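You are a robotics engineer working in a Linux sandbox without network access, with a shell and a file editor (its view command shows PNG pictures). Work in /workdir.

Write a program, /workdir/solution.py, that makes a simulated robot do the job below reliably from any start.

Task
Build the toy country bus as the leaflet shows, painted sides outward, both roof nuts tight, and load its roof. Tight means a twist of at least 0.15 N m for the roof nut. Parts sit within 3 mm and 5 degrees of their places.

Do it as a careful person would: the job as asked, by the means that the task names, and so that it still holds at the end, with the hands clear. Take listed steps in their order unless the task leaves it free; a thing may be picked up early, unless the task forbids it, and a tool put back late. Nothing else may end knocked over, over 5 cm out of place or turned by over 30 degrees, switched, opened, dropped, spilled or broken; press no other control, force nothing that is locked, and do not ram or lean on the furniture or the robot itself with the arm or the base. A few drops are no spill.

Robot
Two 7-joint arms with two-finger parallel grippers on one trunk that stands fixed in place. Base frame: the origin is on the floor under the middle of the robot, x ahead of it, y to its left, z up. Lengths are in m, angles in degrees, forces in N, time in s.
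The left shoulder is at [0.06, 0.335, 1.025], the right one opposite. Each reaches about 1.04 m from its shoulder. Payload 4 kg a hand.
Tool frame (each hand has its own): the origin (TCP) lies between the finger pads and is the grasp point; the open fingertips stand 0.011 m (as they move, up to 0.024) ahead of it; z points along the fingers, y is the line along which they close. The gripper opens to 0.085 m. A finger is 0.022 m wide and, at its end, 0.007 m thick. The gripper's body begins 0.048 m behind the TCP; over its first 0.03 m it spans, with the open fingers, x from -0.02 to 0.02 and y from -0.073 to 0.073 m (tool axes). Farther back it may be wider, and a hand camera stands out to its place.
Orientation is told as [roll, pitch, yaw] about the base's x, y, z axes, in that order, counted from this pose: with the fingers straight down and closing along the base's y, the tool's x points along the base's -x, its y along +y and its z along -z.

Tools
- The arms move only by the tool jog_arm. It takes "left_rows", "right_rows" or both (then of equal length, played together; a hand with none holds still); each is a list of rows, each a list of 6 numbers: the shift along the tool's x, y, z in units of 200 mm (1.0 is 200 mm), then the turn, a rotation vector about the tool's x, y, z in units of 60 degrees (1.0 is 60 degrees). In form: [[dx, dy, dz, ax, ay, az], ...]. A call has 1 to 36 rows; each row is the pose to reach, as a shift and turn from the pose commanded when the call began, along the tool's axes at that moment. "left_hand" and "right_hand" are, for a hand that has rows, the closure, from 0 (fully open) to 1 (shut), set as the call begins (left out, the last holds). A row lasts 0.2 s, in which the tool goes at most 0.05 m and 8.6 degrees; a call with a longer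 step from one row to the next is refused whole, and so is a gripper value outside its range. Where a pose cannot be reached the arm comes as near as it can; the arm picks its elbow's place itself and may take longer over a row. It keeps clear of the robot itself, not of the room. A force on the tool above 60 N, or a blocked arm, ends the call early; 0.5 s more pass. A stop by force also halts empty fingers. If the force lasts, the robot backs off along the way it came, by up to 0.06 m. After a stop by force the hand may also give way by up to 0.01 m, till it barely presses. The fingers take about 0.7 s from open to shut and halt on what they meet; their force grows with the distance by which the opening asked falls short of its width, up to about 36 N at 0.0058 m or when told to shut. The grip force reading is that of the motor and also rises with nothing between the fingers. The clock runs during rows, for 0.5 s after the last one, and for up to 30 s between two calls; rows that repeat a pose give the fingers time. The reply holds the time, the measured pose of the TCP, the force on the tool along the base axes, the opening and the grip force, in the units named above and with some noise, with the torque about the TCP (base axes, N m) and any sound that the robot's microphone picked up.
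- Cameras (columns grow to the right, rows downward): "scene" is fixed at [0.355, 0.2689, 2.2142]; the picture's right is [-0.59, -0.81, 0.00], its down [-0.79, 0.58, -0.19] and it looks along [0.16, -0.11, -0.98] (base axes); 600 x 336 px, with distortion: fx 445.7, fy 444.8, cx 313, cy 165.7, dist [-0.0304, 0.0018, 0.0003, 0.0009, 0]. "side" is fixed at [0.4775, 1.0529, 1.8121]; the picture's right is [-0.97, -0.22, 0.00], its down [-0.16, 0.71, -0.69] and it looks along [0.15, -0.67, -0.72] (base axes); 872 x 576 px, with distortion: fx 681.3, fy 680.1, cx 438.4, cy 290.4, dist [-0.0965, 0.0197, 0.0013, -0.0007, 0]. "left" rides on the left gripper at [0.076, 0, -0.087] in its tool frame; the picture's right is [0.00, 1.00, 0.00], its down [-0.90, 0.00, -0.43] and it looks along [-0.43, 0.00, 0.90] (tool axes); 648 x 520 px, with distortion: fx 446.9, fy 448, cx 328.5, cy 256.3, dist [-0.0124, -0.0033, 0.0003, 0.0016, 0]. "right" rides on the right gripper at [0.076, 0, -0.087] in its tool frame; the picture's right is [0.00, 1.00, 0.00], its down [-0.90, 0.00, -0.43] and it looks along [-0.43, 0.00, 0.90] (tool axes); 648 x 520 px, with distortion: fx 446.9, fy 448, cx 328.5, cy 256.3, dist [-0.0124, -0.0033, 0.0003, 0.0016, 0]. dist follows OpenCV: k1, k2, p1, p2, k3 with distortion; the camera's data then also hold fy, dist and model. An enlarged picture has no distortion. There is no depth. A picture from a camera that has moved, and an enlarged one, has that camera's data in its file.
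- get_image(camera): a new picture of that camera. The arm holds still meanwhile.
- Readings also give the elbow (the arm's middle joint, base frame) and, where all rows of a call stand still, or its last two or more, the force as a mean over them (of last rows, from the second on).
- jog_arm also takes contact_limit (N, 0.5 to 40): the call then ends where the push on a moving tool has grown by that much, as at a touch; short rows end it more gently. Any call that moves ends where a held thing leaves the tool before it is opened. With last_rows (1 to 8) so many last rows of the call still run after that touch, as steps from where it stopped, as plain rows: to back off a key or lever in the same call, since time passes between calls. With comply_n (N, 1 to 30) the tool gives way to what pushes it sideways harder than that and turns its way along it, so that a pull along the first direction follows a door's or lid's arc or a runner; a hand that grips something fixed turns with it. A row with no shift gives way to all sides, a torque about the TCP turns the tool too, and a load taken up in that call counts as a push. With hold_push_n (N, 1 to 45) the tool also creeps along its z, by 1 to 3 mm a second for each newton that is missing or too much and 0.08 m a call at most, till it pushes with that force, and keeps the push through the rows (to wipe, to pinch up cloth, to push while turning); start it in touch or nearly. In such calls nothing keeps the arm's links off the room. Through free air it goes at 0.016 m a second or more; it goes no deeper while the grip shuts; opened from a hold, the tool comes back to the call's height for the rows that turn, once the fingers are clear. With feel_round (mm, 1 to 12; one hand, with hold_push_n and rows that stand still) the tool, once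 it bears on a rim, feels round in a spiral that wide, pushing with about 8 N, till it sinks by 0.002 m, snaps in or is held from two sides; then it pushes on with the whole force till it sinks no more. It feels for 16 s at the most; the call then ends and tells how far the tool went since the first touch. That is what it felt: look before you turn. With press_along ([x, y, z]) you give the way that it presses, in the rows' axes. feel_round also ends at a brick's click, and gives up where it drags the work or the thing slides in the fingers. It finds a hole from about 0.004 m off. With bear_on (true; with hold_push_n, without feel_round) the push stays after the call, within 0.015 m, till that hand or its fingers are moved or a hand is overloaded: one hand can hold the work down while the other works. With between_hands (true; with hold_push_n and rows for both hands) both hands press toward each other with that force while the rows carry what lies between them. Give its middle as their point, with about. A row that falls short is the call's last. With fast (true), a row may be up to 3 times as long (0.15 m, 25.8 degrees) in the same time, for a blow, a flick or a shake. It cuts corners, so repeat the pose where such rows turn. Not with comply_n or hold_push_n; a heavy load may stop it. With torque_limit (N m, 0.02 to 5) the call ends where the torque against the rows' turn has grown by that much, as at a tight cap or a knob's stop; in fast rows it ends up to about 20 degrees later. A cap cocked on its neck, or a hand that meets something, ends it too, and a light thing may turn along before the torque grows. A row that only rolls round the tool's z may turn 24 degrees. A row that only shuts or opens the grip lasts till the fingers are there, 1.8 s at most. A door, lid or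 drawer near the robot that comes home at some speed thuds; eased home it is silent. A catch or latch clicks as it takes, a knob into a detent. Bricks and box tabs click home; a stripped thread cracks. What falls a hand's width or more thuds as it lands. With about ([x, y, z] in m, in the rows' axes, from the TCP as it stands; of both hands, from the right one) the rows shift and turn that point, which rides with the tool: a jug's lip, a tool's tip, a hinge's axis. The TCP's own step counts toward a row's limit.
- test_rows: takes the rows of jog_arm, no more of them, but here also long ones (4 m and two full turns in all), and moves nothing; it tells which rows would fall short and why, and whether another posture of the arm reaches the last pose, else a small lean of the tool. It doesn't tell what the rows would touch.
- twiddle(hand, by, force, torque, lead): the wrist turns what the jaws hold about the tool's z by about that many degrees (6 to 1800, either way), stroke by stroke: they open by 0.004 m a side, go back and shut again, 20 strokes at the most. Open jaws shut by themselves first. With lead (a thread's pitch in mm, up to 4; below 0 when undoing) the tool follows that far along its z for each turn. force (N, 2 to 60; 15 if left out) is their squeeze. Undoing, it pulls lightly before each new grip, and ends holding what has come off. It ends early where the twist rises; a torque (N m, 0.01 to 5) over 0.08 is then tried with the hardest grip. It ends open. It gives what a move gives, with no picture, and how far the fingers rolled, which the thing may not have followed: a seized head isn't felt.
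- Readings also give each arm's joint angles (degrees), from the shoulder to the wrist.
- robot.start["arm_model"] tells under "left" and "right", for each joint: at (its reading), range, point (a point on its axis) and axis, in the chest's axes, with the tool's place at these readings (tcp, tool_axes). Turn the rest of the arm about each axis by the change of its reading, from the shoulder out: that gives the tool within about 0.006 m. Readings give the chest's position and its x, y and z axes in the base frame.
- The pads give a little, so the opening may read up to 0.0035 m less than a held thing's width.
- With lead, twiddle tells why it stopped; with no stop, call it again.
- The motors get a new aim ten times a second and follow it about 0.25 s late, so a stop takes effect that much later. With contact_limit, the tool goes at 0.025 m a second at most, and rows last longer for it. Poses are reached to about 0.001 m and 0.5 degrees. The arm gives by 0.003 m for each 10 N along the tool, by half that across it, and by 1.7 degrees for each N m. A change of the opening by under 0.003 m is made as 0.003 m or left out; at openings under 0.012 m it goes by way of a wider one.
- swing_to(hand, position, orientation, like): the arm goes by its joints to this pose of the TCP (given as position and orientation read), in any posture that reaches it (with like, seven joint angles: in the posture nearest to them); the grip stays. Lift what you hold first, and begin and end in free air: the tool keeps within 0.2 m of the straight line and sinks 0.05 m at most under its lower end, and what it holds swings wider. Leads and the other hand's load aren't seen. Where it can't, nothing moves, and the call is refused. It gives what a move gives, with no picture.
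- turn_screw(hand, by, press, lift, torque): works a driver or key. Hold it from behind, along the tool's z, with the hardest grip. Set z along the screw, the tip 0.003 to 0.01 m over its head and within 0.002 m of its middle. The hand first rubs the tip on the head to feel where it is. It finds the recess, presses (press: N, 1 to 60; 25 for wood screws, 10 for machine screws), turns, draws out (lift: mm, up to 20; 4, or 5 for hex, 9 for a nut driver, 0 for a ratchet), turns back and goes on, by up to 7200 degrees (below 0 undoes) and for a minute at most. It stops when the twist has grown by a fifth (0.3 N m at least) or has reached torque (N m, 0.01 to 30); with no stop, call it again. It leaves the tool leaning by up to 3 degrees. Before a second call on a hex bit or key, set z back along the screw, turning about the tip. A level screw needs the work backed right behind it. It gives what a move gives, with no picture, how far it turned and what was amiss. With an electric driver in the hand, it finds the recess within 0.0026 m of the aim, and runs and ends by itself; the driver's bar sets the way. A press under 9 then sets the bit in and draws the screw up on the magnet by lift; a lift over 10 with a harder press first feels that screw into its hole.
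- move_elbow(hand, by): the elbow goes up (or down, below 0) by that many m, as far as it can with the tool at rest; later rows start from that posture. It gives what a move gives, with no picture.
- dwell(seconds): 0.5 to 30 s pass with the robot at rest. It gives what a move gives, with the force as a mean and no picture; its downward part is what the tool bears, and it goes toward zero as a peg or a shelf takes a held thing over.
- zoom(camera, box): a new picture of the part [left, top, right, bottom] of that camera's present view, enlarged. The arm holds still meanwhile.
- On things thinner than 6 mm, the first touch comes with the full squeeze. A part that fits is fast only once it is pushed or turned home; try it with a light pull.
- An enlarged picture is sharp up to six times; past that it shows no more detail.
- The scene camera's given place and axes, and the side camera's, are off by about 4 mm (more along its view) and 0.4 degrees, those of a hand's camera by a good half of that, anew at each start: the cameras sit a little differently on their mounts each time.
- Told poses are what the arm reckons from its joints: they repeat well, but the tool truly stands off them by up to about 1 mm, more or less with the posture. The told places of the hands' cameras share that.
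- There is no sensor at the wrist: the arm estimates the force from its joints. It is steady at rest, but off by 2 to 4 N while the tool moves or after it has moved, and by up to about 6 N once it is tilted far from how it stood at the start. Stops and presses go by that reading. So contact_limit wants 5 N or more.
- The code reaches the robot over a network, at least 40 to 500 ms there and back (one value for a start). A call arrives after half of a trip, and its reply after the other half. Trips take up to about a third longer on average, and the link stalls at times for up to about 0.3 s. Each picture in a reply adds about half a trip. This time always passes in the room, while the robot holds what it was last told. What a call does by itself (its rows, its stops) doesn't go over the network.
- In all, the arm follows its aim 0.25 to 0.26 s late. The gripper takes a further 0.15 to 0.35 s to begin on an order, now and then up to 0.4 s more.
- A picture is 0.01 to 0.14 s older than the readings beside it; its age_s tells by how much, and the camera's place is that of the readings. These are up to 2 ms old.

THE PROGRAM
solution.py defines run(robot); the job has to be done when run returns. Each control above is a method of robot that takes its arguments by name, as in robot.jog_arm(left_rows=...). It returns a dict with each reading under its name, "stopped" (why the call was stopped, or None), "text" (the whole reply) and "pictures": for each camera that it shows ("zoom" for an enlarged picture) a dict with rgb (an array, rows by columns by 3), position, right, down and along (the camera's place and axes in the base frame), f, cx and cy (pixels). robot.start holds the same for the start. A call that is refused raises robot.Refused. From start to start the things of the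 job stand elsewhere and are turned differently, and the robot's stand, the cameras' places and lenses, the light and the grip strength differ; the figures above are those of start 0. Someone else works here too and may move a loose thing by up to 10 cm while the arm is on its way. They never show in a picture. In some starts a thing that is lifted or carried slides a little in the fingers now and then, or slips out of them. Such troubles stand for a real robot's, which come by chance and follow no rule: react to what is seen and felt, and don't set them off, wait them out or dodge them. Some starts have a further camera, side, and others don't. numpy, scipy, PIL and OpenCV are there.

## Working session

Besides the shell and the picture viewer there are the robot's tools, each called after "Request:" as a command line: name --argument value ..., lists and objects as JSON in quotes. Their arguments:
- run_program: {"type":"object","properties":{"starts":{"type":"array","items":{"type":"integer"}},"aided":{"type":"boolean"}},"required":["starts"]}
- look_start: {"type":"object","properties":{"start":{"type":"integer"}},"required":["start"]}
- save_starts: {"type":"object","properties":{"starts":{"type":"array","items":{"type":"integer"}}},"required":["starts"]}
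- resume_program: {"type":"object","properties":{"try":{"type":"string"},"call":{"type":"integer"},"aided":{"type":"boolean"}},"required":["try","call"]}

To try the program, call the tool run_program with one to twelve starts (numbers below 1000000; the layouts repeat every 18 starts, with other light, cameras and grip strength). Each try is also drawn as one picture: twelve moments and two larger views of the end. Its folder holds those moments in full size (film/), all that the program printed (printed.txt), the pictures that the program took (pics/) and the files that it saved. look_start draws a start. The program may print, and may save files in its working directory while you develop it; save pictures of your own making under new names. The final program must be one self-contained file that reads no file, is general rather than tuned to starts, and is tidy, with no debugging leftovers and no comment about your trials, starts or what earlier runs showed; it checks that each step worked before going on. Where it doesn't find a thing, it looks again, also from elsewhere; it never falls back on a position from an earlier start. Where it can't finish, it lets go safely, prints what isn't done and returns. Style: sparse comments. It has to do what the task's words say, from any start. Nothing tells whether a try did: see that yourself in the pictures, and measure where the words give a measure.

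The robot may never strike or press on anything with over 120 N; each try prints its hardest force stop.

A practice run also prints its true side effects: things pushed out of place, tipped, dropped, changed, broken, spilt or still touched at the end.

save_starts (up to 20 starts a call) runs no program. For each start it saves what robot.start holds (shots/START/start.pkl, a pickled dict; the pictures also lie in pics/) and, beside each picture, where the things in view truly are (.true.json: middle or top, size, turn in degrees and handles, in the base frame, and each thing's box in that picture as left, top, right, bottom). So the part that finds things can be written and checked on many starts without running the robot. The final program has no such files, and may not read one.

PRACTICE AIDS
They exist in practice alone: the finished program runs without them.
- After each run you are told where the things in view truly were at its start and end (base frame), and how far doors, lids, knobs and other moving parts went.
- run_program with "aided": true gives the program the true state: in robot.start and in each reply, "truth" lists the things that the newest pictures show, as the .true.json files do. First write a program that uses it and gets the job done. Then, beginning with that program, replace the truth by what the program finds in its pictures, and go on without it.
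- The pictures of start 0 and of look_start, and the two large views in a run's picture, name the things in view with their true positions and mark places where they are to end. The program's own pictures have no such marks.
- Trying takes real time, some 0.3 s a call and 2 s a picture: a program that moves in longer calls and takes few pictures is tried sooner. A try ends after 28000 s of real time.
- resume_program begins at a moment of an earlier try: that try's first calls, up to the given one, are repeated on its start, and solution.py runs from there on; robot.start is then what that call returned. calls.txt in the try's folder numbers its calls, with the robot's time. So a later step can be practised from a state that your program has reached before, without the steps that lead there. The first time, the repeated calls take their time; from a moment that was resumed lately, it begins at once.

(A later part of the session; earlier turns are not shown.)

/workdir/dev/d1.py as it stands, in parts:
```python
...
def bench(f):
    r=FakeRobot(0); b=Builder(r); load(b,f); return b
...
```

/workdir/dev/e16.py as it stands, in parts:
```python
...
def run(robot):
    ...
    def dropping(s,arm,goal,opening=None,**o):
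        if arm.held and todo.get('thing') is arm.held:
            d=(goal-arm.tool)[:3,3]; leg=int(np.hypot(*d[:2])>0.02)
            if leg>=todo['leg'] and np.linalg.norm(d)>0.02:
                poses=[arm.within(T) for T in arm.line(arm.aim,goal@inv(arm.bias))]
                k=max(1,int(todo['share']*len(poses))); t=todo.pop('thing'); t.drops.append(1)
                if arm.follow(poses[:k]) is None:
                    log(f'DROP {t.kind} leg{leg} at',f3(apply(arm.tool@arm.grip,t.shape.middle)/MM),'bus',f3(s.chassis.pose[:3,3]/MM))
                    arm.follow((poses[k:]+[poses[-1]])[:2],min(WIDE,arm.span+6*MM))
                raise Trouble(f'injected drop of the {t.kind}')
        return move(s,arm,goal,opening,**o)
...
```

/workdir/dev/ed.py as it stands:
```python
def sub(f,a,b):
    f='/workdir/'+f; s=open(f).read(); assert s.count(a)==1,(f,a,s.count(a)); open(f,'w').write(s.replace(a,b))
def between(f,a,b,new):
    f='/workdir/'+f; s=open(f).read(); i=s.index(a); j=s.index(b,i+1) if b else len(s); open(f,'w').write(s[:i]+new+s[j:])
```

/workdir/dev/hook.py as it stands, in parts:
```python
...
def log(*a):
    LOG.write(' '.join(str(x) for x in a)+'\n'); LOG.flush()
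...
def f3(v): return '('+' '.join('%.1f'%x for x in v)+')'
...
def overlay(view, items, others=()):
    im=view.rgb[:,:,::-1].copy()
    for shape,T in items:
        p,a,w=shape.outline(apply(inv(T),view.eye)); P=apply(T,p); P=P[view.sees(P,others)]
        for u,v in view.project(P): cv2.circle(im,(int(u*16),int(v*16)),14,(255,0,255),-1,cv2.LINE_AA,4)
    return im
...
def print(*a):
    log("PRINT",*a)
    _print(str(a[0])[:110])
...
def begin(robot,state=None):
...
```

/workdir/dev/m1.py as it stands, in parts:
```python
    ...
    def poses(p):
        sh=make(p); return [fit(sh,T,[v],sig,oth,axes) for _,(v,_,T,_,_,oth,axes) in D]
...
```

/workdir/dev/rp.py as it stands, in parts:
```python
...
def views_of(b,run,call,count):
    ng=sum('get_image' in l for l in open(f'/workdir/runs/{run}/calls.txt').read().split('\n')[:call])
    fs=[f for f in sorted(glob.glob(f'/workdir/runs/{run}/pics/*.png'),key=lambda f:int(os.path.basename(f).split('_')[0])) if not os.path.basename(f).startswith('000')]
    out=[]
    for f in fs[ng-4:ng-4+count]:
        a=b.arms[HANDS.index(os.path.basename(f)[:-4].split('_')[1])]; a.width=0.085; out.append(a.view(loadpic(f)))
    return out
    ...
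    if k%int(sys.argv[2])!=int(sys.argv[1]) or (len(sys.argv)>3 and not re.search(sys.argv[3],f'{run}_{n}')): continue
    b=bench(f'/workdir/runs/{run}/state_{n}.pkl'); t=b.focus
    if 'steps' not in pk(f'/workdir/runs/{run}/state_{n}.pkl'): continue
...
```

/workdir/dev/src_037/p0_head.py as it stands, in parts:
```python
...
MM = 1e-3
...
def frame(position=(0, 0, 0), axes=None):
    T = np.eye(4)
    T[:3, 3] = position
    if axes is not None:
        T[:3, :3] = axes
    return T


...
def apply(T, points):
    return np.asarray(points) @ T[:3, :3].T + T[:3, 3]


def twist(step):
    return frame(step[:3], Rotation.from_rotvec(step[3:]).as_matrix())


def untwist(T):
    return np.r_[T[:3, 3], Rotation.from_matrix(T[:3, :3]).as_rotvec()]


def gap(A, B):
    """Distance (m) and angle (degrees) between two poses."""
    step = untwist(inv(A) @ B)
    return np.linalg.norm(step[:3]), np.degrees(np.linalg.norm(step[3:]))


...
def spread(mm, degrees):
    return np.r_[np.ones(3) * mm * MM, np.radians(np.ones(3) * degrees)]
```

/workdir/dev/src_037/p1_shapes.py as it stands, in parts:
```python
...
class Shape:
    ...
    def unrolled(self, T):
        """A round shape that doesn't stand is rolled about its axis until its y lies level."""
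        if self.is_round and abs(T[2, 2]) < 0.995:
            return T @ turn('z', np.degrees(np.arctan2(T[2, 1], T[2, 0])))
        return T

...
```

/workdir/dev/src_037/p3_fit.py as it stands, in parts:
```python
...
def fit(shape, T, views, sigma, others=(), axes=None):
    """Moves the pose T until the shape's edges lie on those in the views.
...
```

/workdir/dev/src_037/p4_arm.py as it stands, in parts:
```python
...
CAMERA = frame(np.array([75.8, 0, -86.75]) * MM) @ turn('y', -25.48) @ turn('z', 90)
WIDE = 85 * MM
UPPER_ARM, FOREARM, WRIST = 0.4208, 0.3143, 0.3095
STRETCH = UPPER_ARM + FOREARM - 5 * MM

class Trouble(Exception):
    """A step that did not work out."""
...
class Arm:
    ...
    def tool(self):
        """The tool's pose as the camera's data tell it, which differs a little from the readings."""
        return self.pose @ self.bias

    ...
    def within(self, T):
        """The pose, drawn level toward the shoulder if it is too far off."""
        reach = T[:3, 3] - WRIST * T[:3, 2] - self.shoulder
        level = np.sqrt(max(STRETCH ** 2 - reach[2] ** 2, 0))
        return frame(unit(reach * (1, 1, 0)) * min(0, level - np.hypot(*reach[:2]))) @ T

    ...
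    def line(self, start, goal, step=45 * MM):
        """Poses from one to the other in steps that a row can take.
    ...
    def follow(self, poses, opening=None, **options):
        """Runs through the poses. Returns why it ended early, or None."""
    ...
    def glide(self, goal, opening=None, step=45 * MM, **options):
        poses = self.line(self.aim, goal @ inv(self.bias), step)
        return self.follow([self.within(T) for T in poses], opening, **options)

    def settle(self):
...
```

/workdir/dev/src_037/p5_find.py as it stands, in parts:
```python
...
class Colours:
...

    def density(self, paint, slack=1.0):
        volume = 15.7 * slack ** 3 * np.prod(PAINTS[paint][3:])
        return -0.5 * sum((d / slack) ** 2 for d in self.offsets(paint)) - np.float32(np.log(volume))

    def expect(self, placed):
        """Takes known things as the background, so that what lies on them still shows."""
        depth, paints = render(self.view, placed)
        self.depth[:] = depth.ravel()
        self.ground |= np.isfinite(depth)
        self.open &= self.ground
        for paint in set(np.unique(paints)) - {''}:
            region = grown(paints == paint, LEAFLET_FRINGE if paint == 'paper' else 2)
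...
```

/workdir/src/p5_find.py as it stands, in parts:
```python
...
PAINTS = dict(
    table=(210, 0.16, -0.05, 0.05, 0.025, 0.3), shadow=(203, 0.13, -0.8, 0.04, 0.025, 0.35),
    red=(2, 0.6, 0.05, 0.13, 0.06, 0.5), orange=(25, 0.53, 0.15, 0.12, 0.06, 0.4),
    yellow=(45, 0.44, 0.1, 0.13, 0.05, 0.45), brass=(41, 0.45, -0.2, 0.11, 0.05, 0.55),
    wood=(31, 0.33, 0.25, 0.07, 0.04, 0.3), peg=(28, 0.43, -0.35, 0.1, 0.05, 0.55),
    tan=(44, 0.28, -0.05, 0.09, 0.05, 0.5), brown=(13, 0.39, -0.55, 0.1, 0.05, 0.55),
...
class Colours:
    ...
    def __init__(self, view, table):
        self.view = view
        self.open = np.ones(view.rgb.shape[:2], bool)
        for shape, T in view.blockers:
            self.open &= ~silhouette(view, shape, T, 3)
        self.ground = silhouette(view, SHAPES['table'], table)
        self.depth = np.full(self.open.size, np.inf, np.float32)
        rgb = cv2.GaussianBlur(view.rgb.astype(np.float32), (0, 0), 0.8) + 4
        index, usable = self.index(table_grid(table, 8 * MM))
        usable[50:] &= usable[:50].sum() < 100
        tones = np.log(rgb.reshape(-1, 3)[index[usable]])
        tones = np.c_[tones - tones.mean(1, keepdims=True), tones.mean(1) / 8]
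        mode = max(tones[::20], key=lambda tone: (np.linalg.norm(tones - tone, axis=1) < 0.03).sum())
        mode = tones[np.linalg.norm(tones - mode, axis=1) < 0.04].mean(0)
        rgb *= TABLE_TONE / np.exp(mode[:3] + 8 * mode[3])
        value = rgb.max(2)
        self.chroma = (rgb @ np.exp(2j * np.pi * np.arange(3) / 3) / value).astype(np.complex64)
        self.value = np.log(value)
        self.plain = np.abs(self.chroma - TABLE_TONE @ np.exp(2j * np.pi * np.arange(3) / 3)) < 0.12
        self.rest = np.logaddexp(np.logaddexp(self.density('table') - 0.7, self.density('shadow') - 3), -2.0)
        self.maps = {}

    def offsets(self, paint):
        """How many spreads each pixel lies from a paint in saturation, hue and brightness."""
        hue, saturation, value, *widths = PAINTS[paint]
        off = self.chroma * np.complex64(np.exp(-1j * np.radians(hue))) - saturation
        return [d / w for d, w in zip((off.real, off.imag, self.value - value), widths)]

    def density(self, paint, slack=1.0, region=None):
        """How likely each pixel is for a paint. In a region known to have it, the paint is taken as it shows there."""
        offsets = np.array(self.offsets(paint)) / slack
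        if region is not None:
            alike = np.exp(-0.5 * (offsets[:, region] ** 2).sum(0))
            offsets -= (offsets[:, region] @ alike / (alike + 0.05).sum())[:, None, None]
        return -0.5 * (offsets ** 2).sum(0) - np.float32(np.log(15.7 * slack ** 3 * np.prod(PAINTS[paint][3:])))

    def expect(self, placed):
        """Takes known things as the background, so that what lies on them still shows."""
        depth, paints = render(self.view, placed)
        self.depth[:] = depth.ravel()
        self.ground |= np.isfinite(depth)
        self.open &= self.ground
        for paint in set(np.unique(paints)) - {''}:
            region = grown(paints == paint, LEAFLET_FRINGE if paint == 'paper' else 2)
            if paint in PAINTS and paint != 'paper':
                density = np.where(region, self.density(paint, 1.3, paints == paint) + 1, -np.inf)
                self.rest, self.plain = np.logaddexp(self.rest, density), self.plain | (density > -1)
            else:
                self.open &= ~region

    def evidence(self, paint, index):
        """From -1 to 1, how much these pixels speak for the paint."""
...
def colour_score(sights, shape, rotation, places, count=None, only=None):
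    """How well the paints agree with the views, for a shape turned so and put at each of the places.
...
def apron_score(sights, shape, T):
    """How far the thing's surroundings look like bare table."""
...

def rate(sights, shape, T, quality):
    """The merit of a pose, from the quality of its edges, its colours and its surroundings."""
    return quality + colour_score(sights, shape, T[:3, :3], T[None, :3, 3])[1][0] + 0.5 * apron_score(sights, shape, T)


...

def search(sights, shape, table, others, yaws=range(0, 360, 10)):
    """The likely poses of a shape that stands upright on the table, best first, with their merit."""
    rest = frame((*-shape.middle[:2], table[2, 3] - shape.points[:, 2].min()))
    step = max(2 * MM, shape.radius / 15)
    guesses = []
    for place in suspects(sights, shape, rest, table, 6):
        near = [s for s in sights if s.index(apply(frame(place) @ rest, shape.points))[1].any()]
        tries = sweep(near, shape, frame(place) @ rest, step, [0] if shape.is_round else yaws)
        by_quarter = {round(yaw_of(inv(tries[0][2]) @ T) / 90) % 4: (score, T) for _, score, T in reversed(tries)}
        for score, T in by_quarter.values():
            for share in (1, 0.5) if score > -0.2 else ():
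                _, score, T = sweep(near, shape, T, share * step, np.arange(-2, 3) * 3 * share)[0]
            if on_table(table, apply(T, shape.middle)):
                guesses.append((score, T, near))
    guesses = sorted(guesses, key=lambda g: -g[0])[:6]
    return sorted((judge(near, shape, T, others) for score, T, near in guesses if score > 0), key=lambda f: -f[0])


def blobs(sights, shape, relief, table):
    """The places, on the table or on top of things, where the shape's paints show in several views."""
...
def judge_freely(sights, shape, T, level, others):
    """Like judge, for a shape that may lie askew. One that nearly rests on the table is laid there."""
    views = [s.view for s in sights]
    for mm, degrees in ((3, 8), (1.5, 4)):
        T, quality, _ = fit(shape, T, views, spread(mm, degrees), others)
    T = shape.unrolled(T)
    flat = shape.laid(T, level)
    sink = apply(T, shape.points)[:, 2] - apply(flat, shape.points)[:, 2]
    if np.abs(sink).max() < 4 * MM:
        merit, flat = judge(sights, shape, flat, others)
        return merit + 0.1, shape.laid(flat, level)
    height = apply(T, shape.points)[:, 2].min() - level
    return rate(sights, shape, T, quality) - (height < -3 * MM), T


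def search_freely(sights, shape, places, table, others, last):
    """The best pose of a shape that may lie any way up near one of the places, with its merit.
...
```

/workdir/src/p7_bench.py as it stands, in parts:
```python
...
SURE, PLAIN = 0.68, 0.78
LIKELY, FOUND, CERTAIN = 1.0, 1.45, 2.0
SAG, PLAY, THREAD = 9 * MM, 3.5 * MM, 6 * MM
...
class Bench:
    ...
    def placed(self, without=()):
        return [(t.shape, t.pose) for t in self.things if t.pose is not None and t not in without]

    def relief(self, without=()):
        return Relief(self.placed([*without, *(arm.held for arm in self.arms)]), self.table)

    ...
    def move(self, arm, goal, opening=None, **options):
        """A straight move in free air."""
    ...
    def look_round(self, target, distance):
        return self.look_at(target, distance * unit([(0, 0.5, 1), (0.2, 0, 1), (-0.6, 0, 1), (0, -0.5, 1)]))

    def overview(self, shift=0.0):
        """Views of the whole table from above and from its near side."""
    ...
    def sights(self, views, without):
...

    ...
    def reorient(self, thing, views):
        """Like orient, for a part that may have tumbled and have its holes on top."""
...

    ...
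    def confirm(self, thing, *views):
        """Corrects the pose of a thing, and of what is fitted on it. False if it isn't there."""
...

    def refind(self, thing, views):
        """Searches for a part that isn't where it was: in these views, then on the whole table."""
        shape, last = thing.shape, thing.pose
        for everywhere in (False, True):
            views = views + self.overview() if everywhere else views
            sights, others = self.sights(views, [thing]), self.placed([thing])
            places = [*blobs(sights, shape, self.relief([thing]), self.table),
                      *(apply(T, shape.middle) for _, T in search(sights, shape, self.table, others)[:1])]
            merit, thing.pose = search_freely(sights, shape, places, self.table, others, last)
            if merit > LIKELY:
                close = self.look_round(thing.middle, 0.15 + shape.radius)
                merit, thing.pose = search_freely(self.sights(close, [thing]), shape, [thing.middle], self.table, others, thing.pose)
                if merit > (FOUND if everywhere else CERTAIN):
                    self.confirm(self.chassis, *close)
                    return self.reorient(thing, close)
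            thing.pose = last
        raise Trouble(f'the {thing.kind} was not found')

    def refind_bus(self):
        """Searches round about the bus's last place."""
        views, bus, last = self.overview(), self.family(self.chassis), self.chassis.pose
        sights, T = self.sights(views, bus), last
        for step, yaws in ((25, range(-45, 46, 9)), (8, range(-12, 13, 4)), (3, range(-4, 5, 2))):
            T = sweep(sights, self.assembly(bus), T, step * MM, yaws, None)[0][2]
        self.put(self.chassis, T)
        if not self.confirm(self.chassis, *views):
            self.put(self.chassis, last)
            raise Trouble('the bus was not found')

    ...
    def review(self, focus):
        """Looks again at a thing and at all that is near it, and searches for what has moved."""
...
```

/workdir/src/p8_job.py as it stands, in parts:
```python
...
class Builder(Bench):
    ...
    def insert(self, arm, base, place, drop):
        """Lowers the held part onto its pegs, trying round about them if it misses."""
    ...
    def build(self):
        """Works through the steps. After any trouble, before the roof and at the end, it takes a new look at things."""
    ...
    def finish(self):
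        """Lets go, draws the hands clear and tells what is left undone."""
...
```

```bash
cd /workdir/dev; sleep 120; tail -4 /tmp/rp_new.txt | cut -c1-170; echo; grep "405 453\|405 1001\|411 158\|421\|418" /tmp/rp_old.txt | cut -c1-170;  awk '/== #453/{f=1} f' ../runs/035_start405/log.txt | cut -c1-200 | head -30
```

```text
037_start418 93 tailboard   log ['2.25', '2.28'] now 2.25 2.28 off 1 0 up 1.00 at (580.1 385.9 792.0) q 0.90
037_start418 462 roof        log ['2.52', '2.49'] now 2.52 2.49 off 1 0 up 1.00 at (781.9 438.0 751.3) q 0.91
037_start418 516 nut         log ['2.31', '2.41'] now 2.31 2.41 off 4 0 up 1.00 at (743.2 -313.2 746.0) q 0.93
037_start418 628 ladder      log ['1.17', '0.73', '1.16', '0.75'] now 1.19 0.46 off 1411 1421 up 0.92 at (1059.8 -463.2 824.8) q 0.64

035_start405 453 board       log ['1.54', '1.45', '1.56', '1.47'] now 1.54 1.45 off 1 0 up 1.00 at (732.3 498.9 759.8) q 0.96
035_start405 1001 oranges     log ['2.01', '1.78', '1.92', '1.86'] now 2.01 1.78 off 7 6 up -0.94 at (743.1 217.5 759.6) q 0.53
035_start411 158 tailboard   log ['0.61', '1.70', '1.74'] now 0.61 0.00 off 49 49 up 0.90 at (630.0 479.7 772.2) q 0.60
037_start418 93 tailboard   log ['2.25', '2.28'] now 2.25 2.28 off 1 0 up 1.00 at (580.1 385.9 792.0) q 0.90
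037_start418 462 roof        log ['2.52', '2.49'] now 2.52 2.49 off 1 0 up 1.00 at (781.9 438.0 751.3) q 0.91
037_start418 516 nut         log ['2.31', '2.41'] now 2.31 2.41 off 4 0 up 1.00 at (743.2 -313.2 746.0) q 0.93
037_start418 628 ladder      log ['1.17', '0.73', '1.16', '0.75'] now 1.17 0.73 off 1404 1413 up 0.98 at (1060.2 -492.4 793.9) q 0.65
== #453 t795 cpu248 review board
   #463 fit chassis q0.91 (-0.0 -0.1 -0.3)(-0.0 -0.0 -0.0) e802
 #463 REFIND board
  search board 0.70(755.0 586.0)87 0.60(715.3 501.4)87 0.56(715.3 501.9)-93
  free m1.54 (732.9 499.0 758.4) (0.12 0.99 -0.12) -94
  free m1.45 (732.3 498.9 759.8) (0.12 0.99 -0.03) -94
     #474 J left [102, 23, 65, 125, 62, 28, -173] elbow [0.03, 0.16, 1.41] [0.49, 0.15, 1.02] [50, 23, -92]
     #483 J right [-45, 27, -72, 118, -2, 12, 112] elbow [0.18, -0.47, 1.4] [0.52, -0.11, 1.02] [46, 12, -50]
  search board 1.11(733.5 594.8)-94 0.93(727.7 617.5)91 0.64(750.9 521.3)86
  free m1.56 (732.6 499.2 759.1) (0.13 0.99 -0.10) -94
  free m1.47 (732.5 499.1 759.5) (0.12 0.99 -0.03) -94
   #500 fit chassis q0.00 (0.0 0.0 0.0)(0.0 0.0 0.0) e0
  refound (732.5 499.1 759.5) (0.12 0.99 -0.03) -94
  has_moved roof loose q0.95 e2177 off0.7 False
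  has_moved board loose q0.96 e999 off1.1 False
  has_moved crest loose q0.92 e644 off0.6 False
  has_moved ladder loose q0.00 e0 off0.0 False
  has_moved sack loose q0.00 e0 off0.0 False
  has_moved oranges loose q0.00 e0 off0.0 False
  has_moved suitcase loose q0.00 e0 off0.0 False
  has_moved nut loose q0.00 e0 off0.0 False
  has_moved nut loose q0.96 e28 off0.4 False
  has_moved wheel loose q0.00 e0 off0.0 False
  has_moved churn loose q0.95 e72 off0.5 False
  has_moved tailboard fitted q1.00 e19 off0.4 False
  has_moved windscreen fitted q0.98 e145 off0.7 False
  has_moved bonnet fitted q0.81 e66 off0.7 False
  has_moved green seat fitted q0.99 e17 off0.7 False
  has_moved orange seat fitted q0.99 e12 off0.5 False
  has_moved purple seat fitted q0.98 e11 off0.2 False
```

```bash
cd /workdir/dev; export OMP_NUM_THREADS=1 OPENBLAS_NUM_THREADS=1; sleep 30; grep 421 /tmp/rp_old.txt /tmp/rp_new.txt; python3 - <<'E'
from ed import *
between('src/p5_find.py',"    def density(self","    def expect(",'''    def density(self, paint, slack=1.0):
        volume = 15.7 * slack ** 3 * np.prod(PAINTS[paint][3:])
        return -0.5 * sum((d / slack) ** 2 for d in self.offsets(paint)) - np.float32(np.log(volume))

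    def adapt(self, paint, region):
        """Takes a paint as it shows in a large region that is known to have it."""
        offsets = np.array(self.offsets(paint))[:, region]
        alike = np.exp(-0.3 * (offsets ** 2).sum(0))
        self.tints[paint] = offsets @ alike / (alike.sum() + 1000)

''')
sub('src/p5_find.py',"                density = np.where(region, self.density(paint, 1.3, paints == paint) + 1","                self.adapt(paint, paints == paint)\n                density = np.where(region, self.density(paint, 1.3) + 1")
sub('src/p5_find.py',"        return [d / w for d, w in zip((off.real, off.imag, self.value - value), widths)]","        return [d / w - tint for d, w, tint in zip((off.real, off.imag, self.value - value), widths, self.tints[paint])]")
sub('src/p5_find.py',"        self.view = view\n        self.open","        self.view, self.maps, self.tints = view, {}, dict.fromkeys(PAINTS, (0, 0, 0))\n        self.open")
sub('src/p5_find.py',"-2.0)\n        self.maps = {}\n","-2.0)\n")
E
python3 /tmp/c2.py &
python3 rp.py 0 1 '405_453|421|320_143|323_340|325_389|405_929|416_829|416_729|402_70|402_136|326_438'; wait
```

```text
/tmp/rp_old.txt:037_start421 157 board       log ['2.26', '2.30'] now 2.26 2.30 off 0 0 up -0.94 at (589.0 260.3 766.9) q 0.95
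/tmp/rp_old.txt:037_start421 316 wheel       log ['2.05', '2.41'] now 2.05 2.41 off 0 0 up 1.00 at (751.4 -156.1 747.0) q 0.96
/tmp/rp_old.txt:037_start421 423 board       log ['2.30', '2.58'] now 2.30 2.58 off 0 0 up 1.00 at (775.9 92.4 751.0) q 0.97
/tmp/rp_old.txt:037_start421 549 roof        log ['2.38', '2.34'] now 2.38 2.34 off 2 0 up 1.00 at (690.9 448.4 760.3) q 0.95
/tmp/rp_new.txt:037_start418 628 ladder      log ['1.17', '0.73', '1.16', '0.75'] now 1.19 0.46 off 1411 1421 up 0.92 at (1059.8 -463.2 824.8) q 0.64
/tmp/rp_new.txt:037_start421 157 board       log ['2.26', '2.30'] now 2.26 2.30 off 0 0 up -0.94 at (589.0 260.3 766.9) q 0.95
/tmp/rp_new.txt:037_start421 316 wheel       log ['2.05', '2.41'] now 2.05 2.41 off 0 0 up 1.00 at (751.4 -156.1 747.0) q 0.96
/tmp/rp_new.txt:037_start421 423 board       log ['2.30', '2.58'] now 2.30 2.58 off 0 0 up 1.00 at (775.9 92.4 751.0) q 0.97
/tmp/rp_new.txt:037_start421 549 roof        log ['2.38', '2.34'] now 2.37 2.33 off 2 0 up 1.00 at (690.9 448.4 760.3) q 0.95
026_start320 143 windscreen  log ['1.97', '2.08'] now 1.93 2.02 off 1 0 up 1.00 at (726.9 176.8 841.9) q 0.93
026_start323 340 board       log ['1.96', '1.81', '1.89', '1.74'] now 2.02 2.01 off 2 1 up 1.00 at (575.4 -46.8 799.3) q 0.95
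037_start421 q 0.8 col [-0.13] apr 0.94 [-0.041 -0.032  0.241 -0.029 -0.002  0.525]
034_start330 q 0.89 col [-0.24] apr 0.75 [-0.039 -0.027  0.002 -0.003  0.02   0.26 ]
034_start331 q 0.95 col [-0.2] apr 0.74 [-0.026 -0.022  0.025  0.018  0.028  0.285]
034_start332 q 0.93 col [-0.29] apr 0.71 [-0.033 -0.025 -0.04   0.013  0.027  0.243]
034_start333 q 0.94 col [-0.22] apr 0.73 [-0.03  -0.024  0.013  0.021  0.033  0.321]
034_start334 q 0.91 col [-0.26] apr 0.74 [-0.028 -0.022 -0.034  0.022  0.033  0.267]
034_start335 q 0.91 col [-0.24] apr 0.69 [-0.032 -0.025  0.     0.02   0.032  0.298]
028_start324 q 0.92 col [-0.26] apr 0.69 [-0.034 -0.027 -0.01   0.017  0.028  0.293]
028_start325 q 0.91 col [-0.21] apr 0.76 [-0.044 -0.032  0.034 -0.004  0.016  0.311]
028_start326 q 0.89 col [-0.2] apr 0.79 [-0.022 -0.012  0.012  0.022  0.037  0.272]
026_start318 q 0.91 col [-0.19] apr 0.76 [-0.018 -0.014  0.008  0.034  0.042  0.322]
026_start319 q 0.9 col [-0.19] apr 0.76 [-0.024 -0.014 -0.007  0.022  0.037  0.292]
grey (-0.052-0.03j) (0.35, 0.045, 0.025, 0.3)
cream (-0.034-0.006j) (0.45, 0.05, 0.03, 0.3)
table (-0.139-0.08j) (-0.05, 0.05, 0.025, 0.3)
028_start325 389 board       log ['2.03', '2.11'] now 2.05 2.13 off 1 0 up 1.00 at (661.9 -42.2 809.4) q 0.96
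028_start326 438 nut         log ['1.91', '1.86', '1.95', '1.92'] now 1.91 1.85 off 1 1 up 1.00 at (589.2 -368.1 782.0) q 0.88
035_start402 70 grille      log ['1.76', '1.72', '1.33', '1.69'] now 1.75 1.67 off 1 0 up 1.00 at (661.2 374.5 760.9) q 0.93
035_start402 136 grille      log ['1.86', '2.00'] now 1.86 1.99 off 1 0 up 1.00 at (685.6 415.0 772.2) q 0.96
035_start405 453 board       log ['1.54', '1.45', '1.56', '1.47'] now 1.54 1.46 off 1 0 up 1.00 at (732.3 498.9 759.8) q 0.96
035_start405 929 suitcase    log ['1.99', '2.06'] now 1.98 2.04 off 2 0 up 1.00 at (646.6 -138.6 905.6) q 0.93
037_start416 729 wheel       log ['2.07', '2.12'] now 2.06 2.11 off 1 0 up 1.00 at (673.3 -148.6 894.7) q 0.87
037_start416 829 oranges     log ['2.34', '2.33'] now 2.34 2.32 off 1 0 up 1.00 at (673.5 -100.5 915.7) q 0.90
037_start421 157 board       log ['2.26', '2.30'] now 2.25 2.33 off 0 0 up -0.97 at (588.9 260.3 767.1) q 0.95
037_start421 316 wheel       log ['2.05', '2.41'] now 2.04 2.41 off 0 0 up 1.00 at (751.4 -156.1 747.0) q 0.96
037_start421 423 board       log ['2.30', '2.58'] now 2.29 2.58 off 0 0 up 1.00 at (775.9 92.4 751.0) q 0.97
037_start421 549 roof        log ['2.38', '2.34'] now 2.38 2.34 off 2 0 up 1.00 at (690.9 448.4 760.3) q 0.95
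037_start421 723 crest       log ['2.25', '2.53'] now 2.25 2.53 off 7 0 up 1.00 at (603.0 329.3 746.0) q 0.96
037_start421 854 churn       log ['1.26', '1.03', '1.53', '0.00'] now 1.47 0.00 off 1240 1240 up 0.40 at (892.8 397.1 762.8) q 0.00
```

View /tmp/a.png

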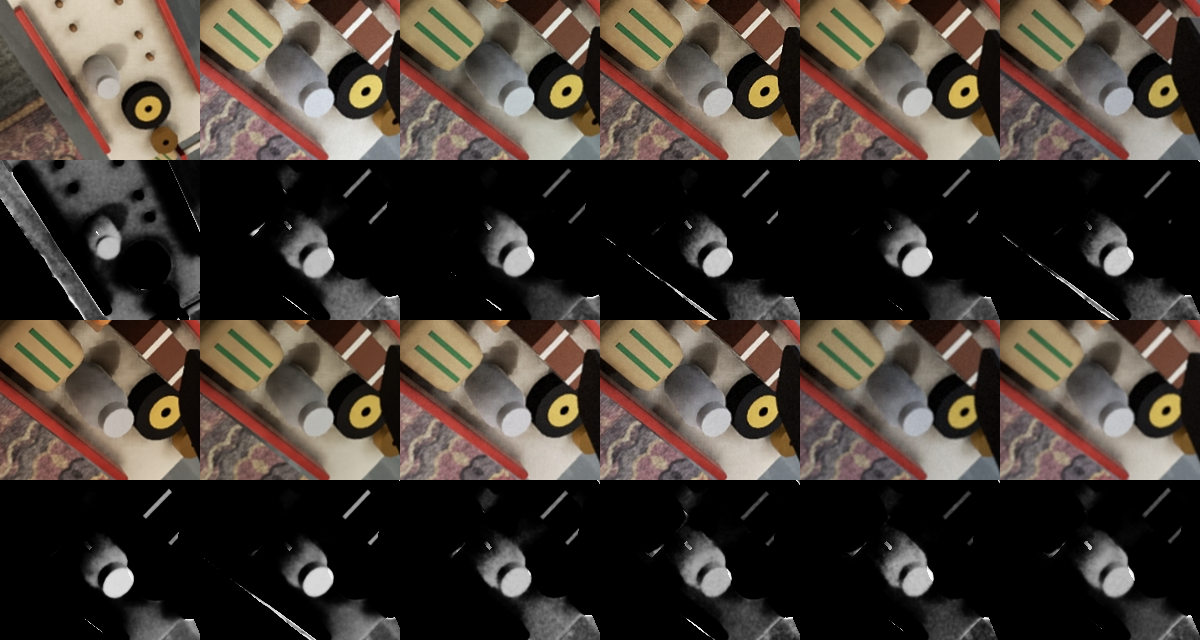

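```bash
cd /workdir/dev; export OMP_NUM_THREADS=1 OPENBLAS_NUM_THREADS=1; cat > /tmp/c3.py <<'E'
import sys; sys.path.insert(0,'/workdir/dev')
from rp import *
run,n,call='037_start421',854,866
b=bench(f'/workdir/runs/{run}/state_{n}.pkl'); t=b.focus; shape=t.shape
V=views_of(b,run,call,16); b.confirm(b.chassis,*V[:4])
S,others=b.sights(V[:4],[t]),b.placed([t])
places=[*blobs(S,shape,b.relief([t]),b.table),*(apply(T,shape.middle) for _,T in search(S,shape,b.table,others)[:1])]
print(np.round(places,3))
m,T=search_freely(S,shape,places,b.table,others,t.pose); print(m,fit(shape,T,V[:4],spread(.5,.5),others)[1:],colour_score(S,shape,T[:3,:3],T[None,:3,3]),apron_score(S,shape,T))
ims=[overlay(v,[(shape,T)]) for v in V[:4]]
ev=[np.repeat(((s.evidence('grey',np.arange(s.open.size)).reshape(s.open.shape)+1)*127*s.open).astype(np.uint8)[...,None],3,2) for s in S]
cv2.imwrite('/tmp/a.png',cv2.resize(np.vstack([np.hstack(ims),np.hstack(ev)]),None,fx=0.6,fy=0.6,interpolation=cv2.INTER_AREA))
E
python3 /tmp/c3.py
```

```text
[[ 0.599 -0.049  0.922]
 [ 0.907  0.399  0.742]
 [ 0.867  0.364  0.782]
 [ 0.888  0.385  0.761]]
1.471354742904273 (np.float64(0.9324731596719019), np.float64(5.0)) (array([0.03023868]), array([0.12454184])) 0.8360655737704918
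```

View /tmp/a.png

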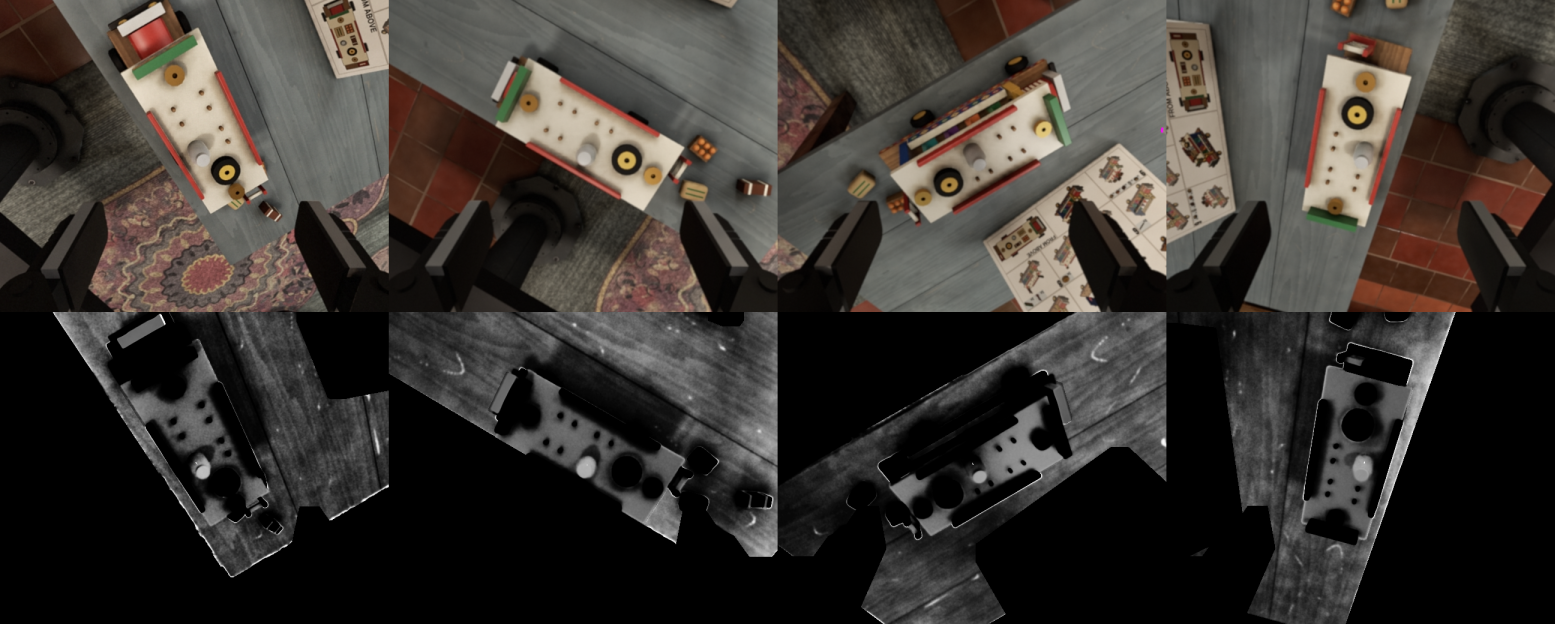

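```bash
cd /workdir/dev; export OMP_NUM_THREADS=1 OPENBLAS_NUM_THREADS=1; python3 - <<'E'
import re,glob
for f in sorted(glob.glob('/workdir/runs/0[23]*/log.txt')):
    seen=set()
    for sec in re.split(r' #\d+ REFIND ',open(f).read())[1:]:
        sec=sec.split('\n==')[0].split('has_moved')[0]; m=re.findall(r'free m(\S+)',sec)
        if 'refound' not in sec or float(m[-1])<1.8:
            k=(sec.split('\n')[0],'refound' in sec,tuple(m))
            if k not in seen: print(f.split('/')[-2],*k)
            seen.add(k)
E
python3 - <<'E'
from ed import *
between('src/p5_find.py',"def rate(","def search(",'''def rate(sights, shape, found):
    """The merit of a fit, from its edges, its colours and its surroundings."""
    T, edges = found.pose, found.quality * min(1, found.extent / 25)
    return edges + colour_score(sights, shape, T[:3, :3], T[None, :3, 3])[1][0] + 0.5 * apron_score(sights, shape, T)


def judge(sights, shape, T, others):
    """Fits a guessed pose on the table to the edges, and rates it."""
    views, step = [s.view for s in sights], max(3 * MM, shape.radius / 15)
    doubt = np.r_[step, step, 1 * MM, np.radians([0.2, 0.2, 4])]
    found = fit(shape, fit(shape, T, views, doubt, others).pose, views, doubt / 3, others)
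    return rate(sights, shape, found), found.pose


''')
sub('src/p5_find.py','''    for mm, degrees in ((3, 8), (1.5, 4)):
        T, quality, _ = fit(shape, T, views, spread(mm, degrees), others)
    T = shape.unrolled(T)
''','''    found = fit(shape, fit(shape, T, views, spread(3, 8), others).pose, views, spread(1.5, 4), others)
    T = shape.unrolled(found.pose)
''')
sub('src/p5_find.py',"return rate(sights, shape, T, quality) - (height","return rate(sights, shape, found) - (height")
sub('src/p7_bench.py',"LIKELY, FOUND, CERTAIN = 1.0, 1.45, 2.0","LIKELY, FOUND, CERTAIN = 0.9, 1.45, 2.0")
between('src/p7_bench.py',"    def refind(self","    def refind_bus(",'''    def refind(self, thing, views):
        """Searches for a part that isn't where it was: in these views, then on the whole table."""
        shape, last, others = thing.shape, thing.pose, self.placed([thing])
        best, pose, proof = LIKELY, last, None
        for everywhere in (False, True):
            views = views + self.overview() if everywhere else views
            sights = self.sights(views, [thing])
            places = [*blobs(sights, shape, self.relief([thing]), self.table),
                      *(apply(T, shape.middle) for _, T in search(sights, shape, self.table, others)[:1])]
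            merit, thing.pose = search_freely(sights, shape, places, self.table, others, last)
            if merit > LIKELY:
                close = self.look_round(thing.middle, 0.15 + shape.radius)
                merit, T = search_freely(self.sights(close, [thing]), shape, [thing.middle], self.table, others, thing.pose)
                if merit > best:
                    best, pose, proof = merit, T, close
            thing.pose = pose
            if best > CERTAIN:
                break
        if not proof:
            raise Trouble(f'the {thing.kind} was not found')
        self.confirm(self.chassis, *proof)
        self.reorient(thing, proof)

''')
E
python3 rp.py 0 1 '421_854|418_628|215_247|408_91'
```

```text
024_start215 teal seat False ('0.29', '0.25')
024_start215 teal seat False ('1.19', '0.00', '0.26')
024_start215 teal seat False ('0.20', '0.23')
024_start215 teal seat False ('0.99', '0.25')
024_start215 teal seat False ('0.35', '0.25')
024_start215 teal seat False ('0.20', '0.26')
024_start215 teal seat False ('0.34', '0.26')
024_start215 teal seat False ('1.11', '0.00', '0.20')
026_start323 board True ('1.96', '1.81', '1.89', '1.74')
035_start402 grille True ('1.76', '1.72', '1.33', '1.69')
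035_start405 board True ('1.54', '1.45', '1.56', '1.47')
035_start408 tailboard False ('1.10',)
035_start411 tailboard True ('0.61', '1.70', '1.74')
035_start411 tailboard False ('1.29', '0.99', '1.07', '1.07')
035_start411 tailboard False ('1.37', '0.92', '0.42')
035_start411 tailboard False ('1.23', '0.87', '1.41', '1.12')
035_start411 tailboard False ('1.37', '1.06', '0.94')
035_start411 tailboard False ('1.19', '1.02', '1.18')
036_start402 crest False ('1.04', '1.02', '1.03', '1.09')
037_start418 ladder False ('1.17', '0.73', '1.16', '0.75')
037_start418 ladder False ('1.19', '1.05', '1.12', '0.96')
037_start421 churn False ('1.26', '1.03', '1.53', '0.00')
037_start421 churn False ('1.27', '1.05', '1.31', '0.55')
037_start421 churn False ('1.24', '1.04', '1.28', '1.04')
024_start215 247 teal seat   log ['0.29', '0.25'] now 0.30 0.00 off 1171 1171 up 0.91 at (693.4 -70.9 941.6) q 0.27
035_start408 91 tailboard   log ['1.10'] now 1.10 1.19 off 1555 1530 up 0.95 at (1190.2 523.8 806.4) q 0.76
037_start418 628 ladder      log ['1.17', '0.73', '1.16', '0.75'] now 1.09 1.18 off 1466 1472 up 0.09 at (1216.1 -318.3 765.5) q 0.72
037_start421 854 churn       log ['1.26', '1.03', '1.53', '0.00'] now 1.27 1.11 off 1088 1087 up 1.00 at (594.1 -49.9 908.6) q 0.82
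```

```bash
cd /workdir/dev; export OMP_NUM_THREADS=1 OPENBLAS_NUM_THREADS=1; python3 - <<'E'
from ed import *
sub('src/p7_bench.py',"                if merit > best:\n","                if merit > best and (merit > FOUND or fit(shape, T, close, spread(0.5, 0.5), others).quality > PLAIN):\n")
E
cat > /tmp/r1.py <<'E'
import sys; sys.path.insert(0,'/workdir/dev')
from d1 import *
b=bench('/workdir/runs/037_start418/state_725.pkl')
for a in b.arms: a.pose=a.aim.copy()
b.arms[0].roll=175; b.arms[1].roll=0
import re
print(re.findall(r'#72\d J left.*',open('/workdir/runs/037_start418/log.txt').read()))
def cmd(s,control,**k):
    rows=np.vstack([np.zeros(6),k[s.hand+'_rows']])*np.repeat([0.2,np.pi/3],3)
    print(s.hand,'shift',np.round(np.linalg.norm(np.diff(rows[:,:3],axis=0),axis=1)/MM),'\n dvec',np.degrees(np.linalg.norm(np.diff(rows[:,3:],axis=0),axis=1)).round(1),'\n rel',np.round([gap(twist(a),twist(c))[1] for a,c in zip(rows,rows[1:])],1))
    s.pose=s.aim@twist(rows[-1]); N[0]+=1
    if N[0]>2: raise SystemExit
    return dict(stopped=None,text='')
N=[0]; Arm.command=cmd; Arm.picture=lambda s:None
b.review(b.focus)
E
python3 /tmp/r1.py; grep -n "" /workdir/runs/037_start418/log.txt | grep -B12 -m1 "refused" | cut -c1-220
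```

```text
['#721 J left [-3, 75, 71, 24, -89, 70, 83] elbow [0.47, 0.36, 1.13] [0.92, 0.45, 0.9] [-23, 26, 120]', '#722 J left [11, 84, 84, 68, -144, 71, 175] elbow [0.47, 0.26, 1.06] [0.92, 0.45, 0.9] [-62, -1, 74]', '#724 J left [11, 80, 85, 67, -140, 72, 173] elbow [0.47, 0.26, 1.09] [0.91, 0.45, 0.93] [-62, -1, 74]']
left shift [43. 43. 43. 43. 43. 43. 43. 43. 43. 52. 55. 41. 45. 46. 48. 43. 43. 43.
 43.] 
 dvec [7.4 7.4 7.4 7.4 7.5 7.5 7.5 7.5 7.5 7.5 7.5 5.6 8.1 8.1 8.1 8.1 8.1 8.1
 8. ] 
 rel [7.4 7.4 7.4 7.4 7.4 7.4 7.4 7.4 7.4 7.4 7.4 5.4 7.4 7.4 7.4 7.4 7.4 7.4
 7.4]
559:     #706 J right [-47, 31, -77, 118, 22, 13, 88] elbow [0.2, -0.49, 1.39] [0.52, -0.11, 1.02] [46, 12, -50]
560:  search ladder 1.09(1216.6 505.8)-154 1.00(1217.0 504.8)67 0.77(1211.4 -313.0)-50
561:  free m1.12 (1218.2 486.2 751.1) (1.00 -0.03 -0.02) -144
562:     #715 J left [10, 75, 76, 57, -105, 48, -73] elbow [0.46, 0.27, 1.13] [0.92, 0.53, 0.91] [46, -23, -58]
563:     #717 J left [28, 83, 87, 65, -94, 32, -76] elbow [0.43, 0.14, 1.07] [0.92, 0.46, 0.91] [60, -1, -61]
564:     #719 J left [29, 84, 84, 67, -102, 26, -71] elbow [0.43, 0.14, 1.06] [0.92, 0.46, 0.89] [62, -2, -61]
565:     #721 J left [-3, 75, 71, 24, -89, 70, 83] elbow [0.47, 0.36, 1.13] [0.92, 0.45, 0.9] [-23, 26, 120]
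566:     #722 J left [11, 84, 84, 68, -144, 71, 175] elbow [0.47, 0.26, 1.06] [0.92, 0.45, 0.9] [-62, -1, 74]
567:  free m0.96 (1242.3 474.2 764.3) (-0.93 -0.35 0.14) -113
568:PRINT Trouble: the ladder was not found.
569:== #723 t1721 cpu374 review ladder
570:     #724 J left [11, 80, 85, 67, -140, 72, 173] elbow [0.47, 0.26, 1.09] [0.91, 0.45, 0.93] [-62, -1, 74]
571:PRINT Trouble: the left arm refused: row 10 steps farther than a row can; nothing moved.Traceback (most recent call last):
  File "/tmp/r1.py", line 15, in <module>
    b.review(b.focus)
    ~~~~~~~~^^^^^^^^^
  File "/workdir/src/p7_bench.py", line 288, in review
    views = self.look_round(focus.middle, 0.38)
  File "/workdir/src/p7_bench.py", line 140, in look_round
    return self.look_at(target, distance * unit([(0, 0.5, 1), (0.2, 0, 1), (-0.6, 0, 1), (0, -0.5, 1)]))
           ~~~~~~~~~~~~^^^^^^^^^^^^^^^^^^^^^^^^^^^^^^^^^^^^^^^^^^^^^^^^^^^^^^^^^^^^^^^^^^^^^^^^^^^^^^^^^
  File "/workdir/src/p7_bench.py", line 137, in look_at
    return [arm.view(picture) for arm, picture in (self.view_from(eye, target, arms) for eye in eyes)]
            ~~~~~~~~^^^^^^^^^
  File "/workdir/src/p4_arm.py", line 187, in view
    view = View(picture, self.mount)
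  File "/workdir/src/p3_fit.py", line 12, in __init__
    self.rgb = picture['rgb']
               ~~~~~~~^^^^^^^
TypeError: 'NoneType' object is not subscriptable
```

```bash
cd /workdir/dev; export OMP_NUM_THREADS=1 OPENBLAS_NUM_THREADS=1; python3 - <<'E'
from ed import *
sub('src/p4_arm.py','''        poses = self.line(self.aim, goal @ inv(self.bias), step)
        return self.follow([self.within(T) for T in poses], opening, **options)
''','''        poses = [self.aim]
        for T in map(self.within, self.line(self.aim, goal @ inv(self.bias), step)):
            last, count = poses[-1], int(max(np.divide(gap(poses[-1], T), ROW))) + 1
            poses += [last @ twist(untwist(inv(last) @ T) * k / count) for k in range(1, count)] + [T]
        return self.follow(poses[1:], opening, **options)
''')
sub('src/p4_arm.py',"WIDE = 85 * MM\n","WIDE = 85 * MM\nROW = (49 * MM, 8.4)\n")
sub('src/p7_bench.py','''            merit, thing.pose = search_freely(sights, shape, places, self.table, others, last)
''','''            places = [place for place in places if any(np.linalg.norm(place - arm.shoulder) < 1.0 for arm in self.arms)]
            merit, thing.pose = search_freely(sights, shape, places, self.table, others, last)
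''')
E
python3 /tmp/r1.py 2>&1 | head -12
cat > e17.py <<'E'

def run(robot):
    b=begin(robot,'/workdir/runs/037_start421/state_833.pkl')
    todo=[(-0.028,0.045,0.02),(0.03,0.085,0.035)]
    hover=Builder.hover
    def drop(s,arm,goal,height):
        hover(s,arm,goal,height)
        if arm.held.kind=='churn' and todo:
            d=np.array(todo.pop(0))*(abs(1),1,1); d[0]=0.02
            s.move(arm,frame(d)@arm.tool)
            log('DROP churn',f3(apply(arm.tool@arm.grip,arm.held.shape.middle)/MM))
            arm.follow([frame((0,0.01,0))@arm.aim,frame((0,0.02,0))@arm.aim],arm.span+8*MM)
            raise Trouble('injected drop')
    Builder.hover=drop
    try: b.build()
    except (Trouble,SystemExit) as e: print('END '+repr(e))
    except Exception: log(traceback.format_exc()); print('CRASH')
    b.finish()
E
./build.sh dev/hook.py dev/e17.py
```

```text
['#721 J left [-3, 75, 71, 24, -89, 70, 83] elbow [0.47, 0.36, 1.13] [0.92, 0.45, 0.9] [-23, 26, 120]', '#722 J left [11, 84, 84, 68, -144, 71, 175] elbow [0.47, 0.26, 1.06] [0.92, 0.45, 0.9] [-62, -1, 74]', '#724 J left [11, 80, 85, 67, -140, 72, 173] elbow [0.47, 0.26, 1.09] [0.91, 0.45, 0.93] [-62, -1, 74]']
left shift [43. 43. 43. 43. 43. 43. 43. 43. 43. 26. 26. 28. 28. 41. 45. 46. 48. 43.
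 43. 43. 43.] 
 dvec [7.4 7.4 7.4 7.4 7.5 7.5 7.5 7.5 7.5 3.7 3.7 3.8 3.8 5.6 8.1 8.1 8.1 8.1
 8.1 8.1 8. ] 
 rel [7.4 7.4 7.4 7.4 7.4 7.4 7.4 7.4 7.4 3.7 3.7 3.7 3.7 5.4 7.4 7.4 7.4 7.4
 7.4 7.4 7.4]
Traceback (most recent call last):
  File "/tmp/r1.py", line 15, in <module>
    b.review(b.focus)
    ~~~~~~~~^^^^^^^^^
  File "/workdir/src/p7_bench.py", line 289, in review
2110 solution.py
```

Request:
resume_program --try "037_start421" --call 833 --aided true

```text
start 421: the program ran to its end; ended at 2734 s after 346 calls; force stops 0; side effects: none; picture: runs/038_start421/film.png
truly, at the start (base frame, m): bus chassis middle [0.767, 0.062, 0.769], turned -94.0 degrees; radiator grille middle [0.596, 0.548, 0.761], turned -104.0 degrees; bus bonnet middle [0.613, 0.217, 0.76], turned -79.0 degrees; windscreen frame middle [0.601, 0.428, 0.792], turned -80.0 degrees; bus tailboard middle [0.623, 0.345, 0.792], turned -80.0 degrees; green bus seat middle [0.624, -0.087, 0.765], turned -106.0 degrees; orange bus seat middle [0.577, -0.24, 0.765], turned -84.0 degrees; purple bus seat middle [0.587, -0.178, 0.765], turned -65.0 degrees; teal bus seat middle [0.592, -0.288, 0.765], turned -86.0 degrees; bus side board middle [0.582, 0.045, 0.751], turned -87.0 degrees; bus side board middle [0.632, 0.054, 0.751], turned -99.0 degrees; bus roof middle [0.768, 0.412, 0.751], turned -100.0 degrees; roof crest middle [0.604, 0.294, 0.751], turned -71.0 degrees; bus ladder middle [0.6, -0.356, 0.792], turned -104.0 degrees; toy coffee sack middle [0.681, -0.158, 0.755], turned -88.0 degrees; toy orange load middle [0.692, -0.235, 0.754], turned -98.0 degrees
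truly, at the end (base frame, m): bus chassis middle [0.618, -0.025, 0.769], turned -90.0 degrees; radiator grille middle [0.619, 0.139, 0.811], turned -90.0 degrees; bus bonnet middle [0.619, 0.097, 0.81], turned -90.0 degrees; windscreen frame middle [0.618, 0.058, 0.842], turned -91.0 degrees; bus tailboard middle [0.617, -0.147, 0.842], turned -91.0 degrees; green bus seat middle [0.618, 0.021, 0.815], turned -90.0 degrees; orange bus seat middle [0.618, -0.021, 0.815], turned -90.0 degrees; purple bus seat middle [0.617, -0.063, 0.815], turned -90.0 degrees; teal bus seat middle [0.617, -0.105, 0.815], turned -90.0 degrees; bus side board middle [0.573, -0.043, 0.801], turned -91.0 degrees; bus side board middle [0.663, -0.044, 0.801], turned 89.0 degrees; bus roof middle [0.618, -0.036, 0.889], turned -90.0 degrees; roof crest middle [0.617, 0.085, 0.898], turned -90.0 degrees; bus ladder middle [0.643, -0.18, 0.842], turned -90.0 degrees; toy coffee sack middle [0.596, 0.009, 0.902], turned -90.0 degrees; toy orange load middle [0.64, 0.009, 0.901], turned -90.0 degrees
Trouble: injected drop.
Trouble: the churn was not found.
Trouble: the churn was not found.
Trouble: injected drop.
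The bus is built and loaded.
```

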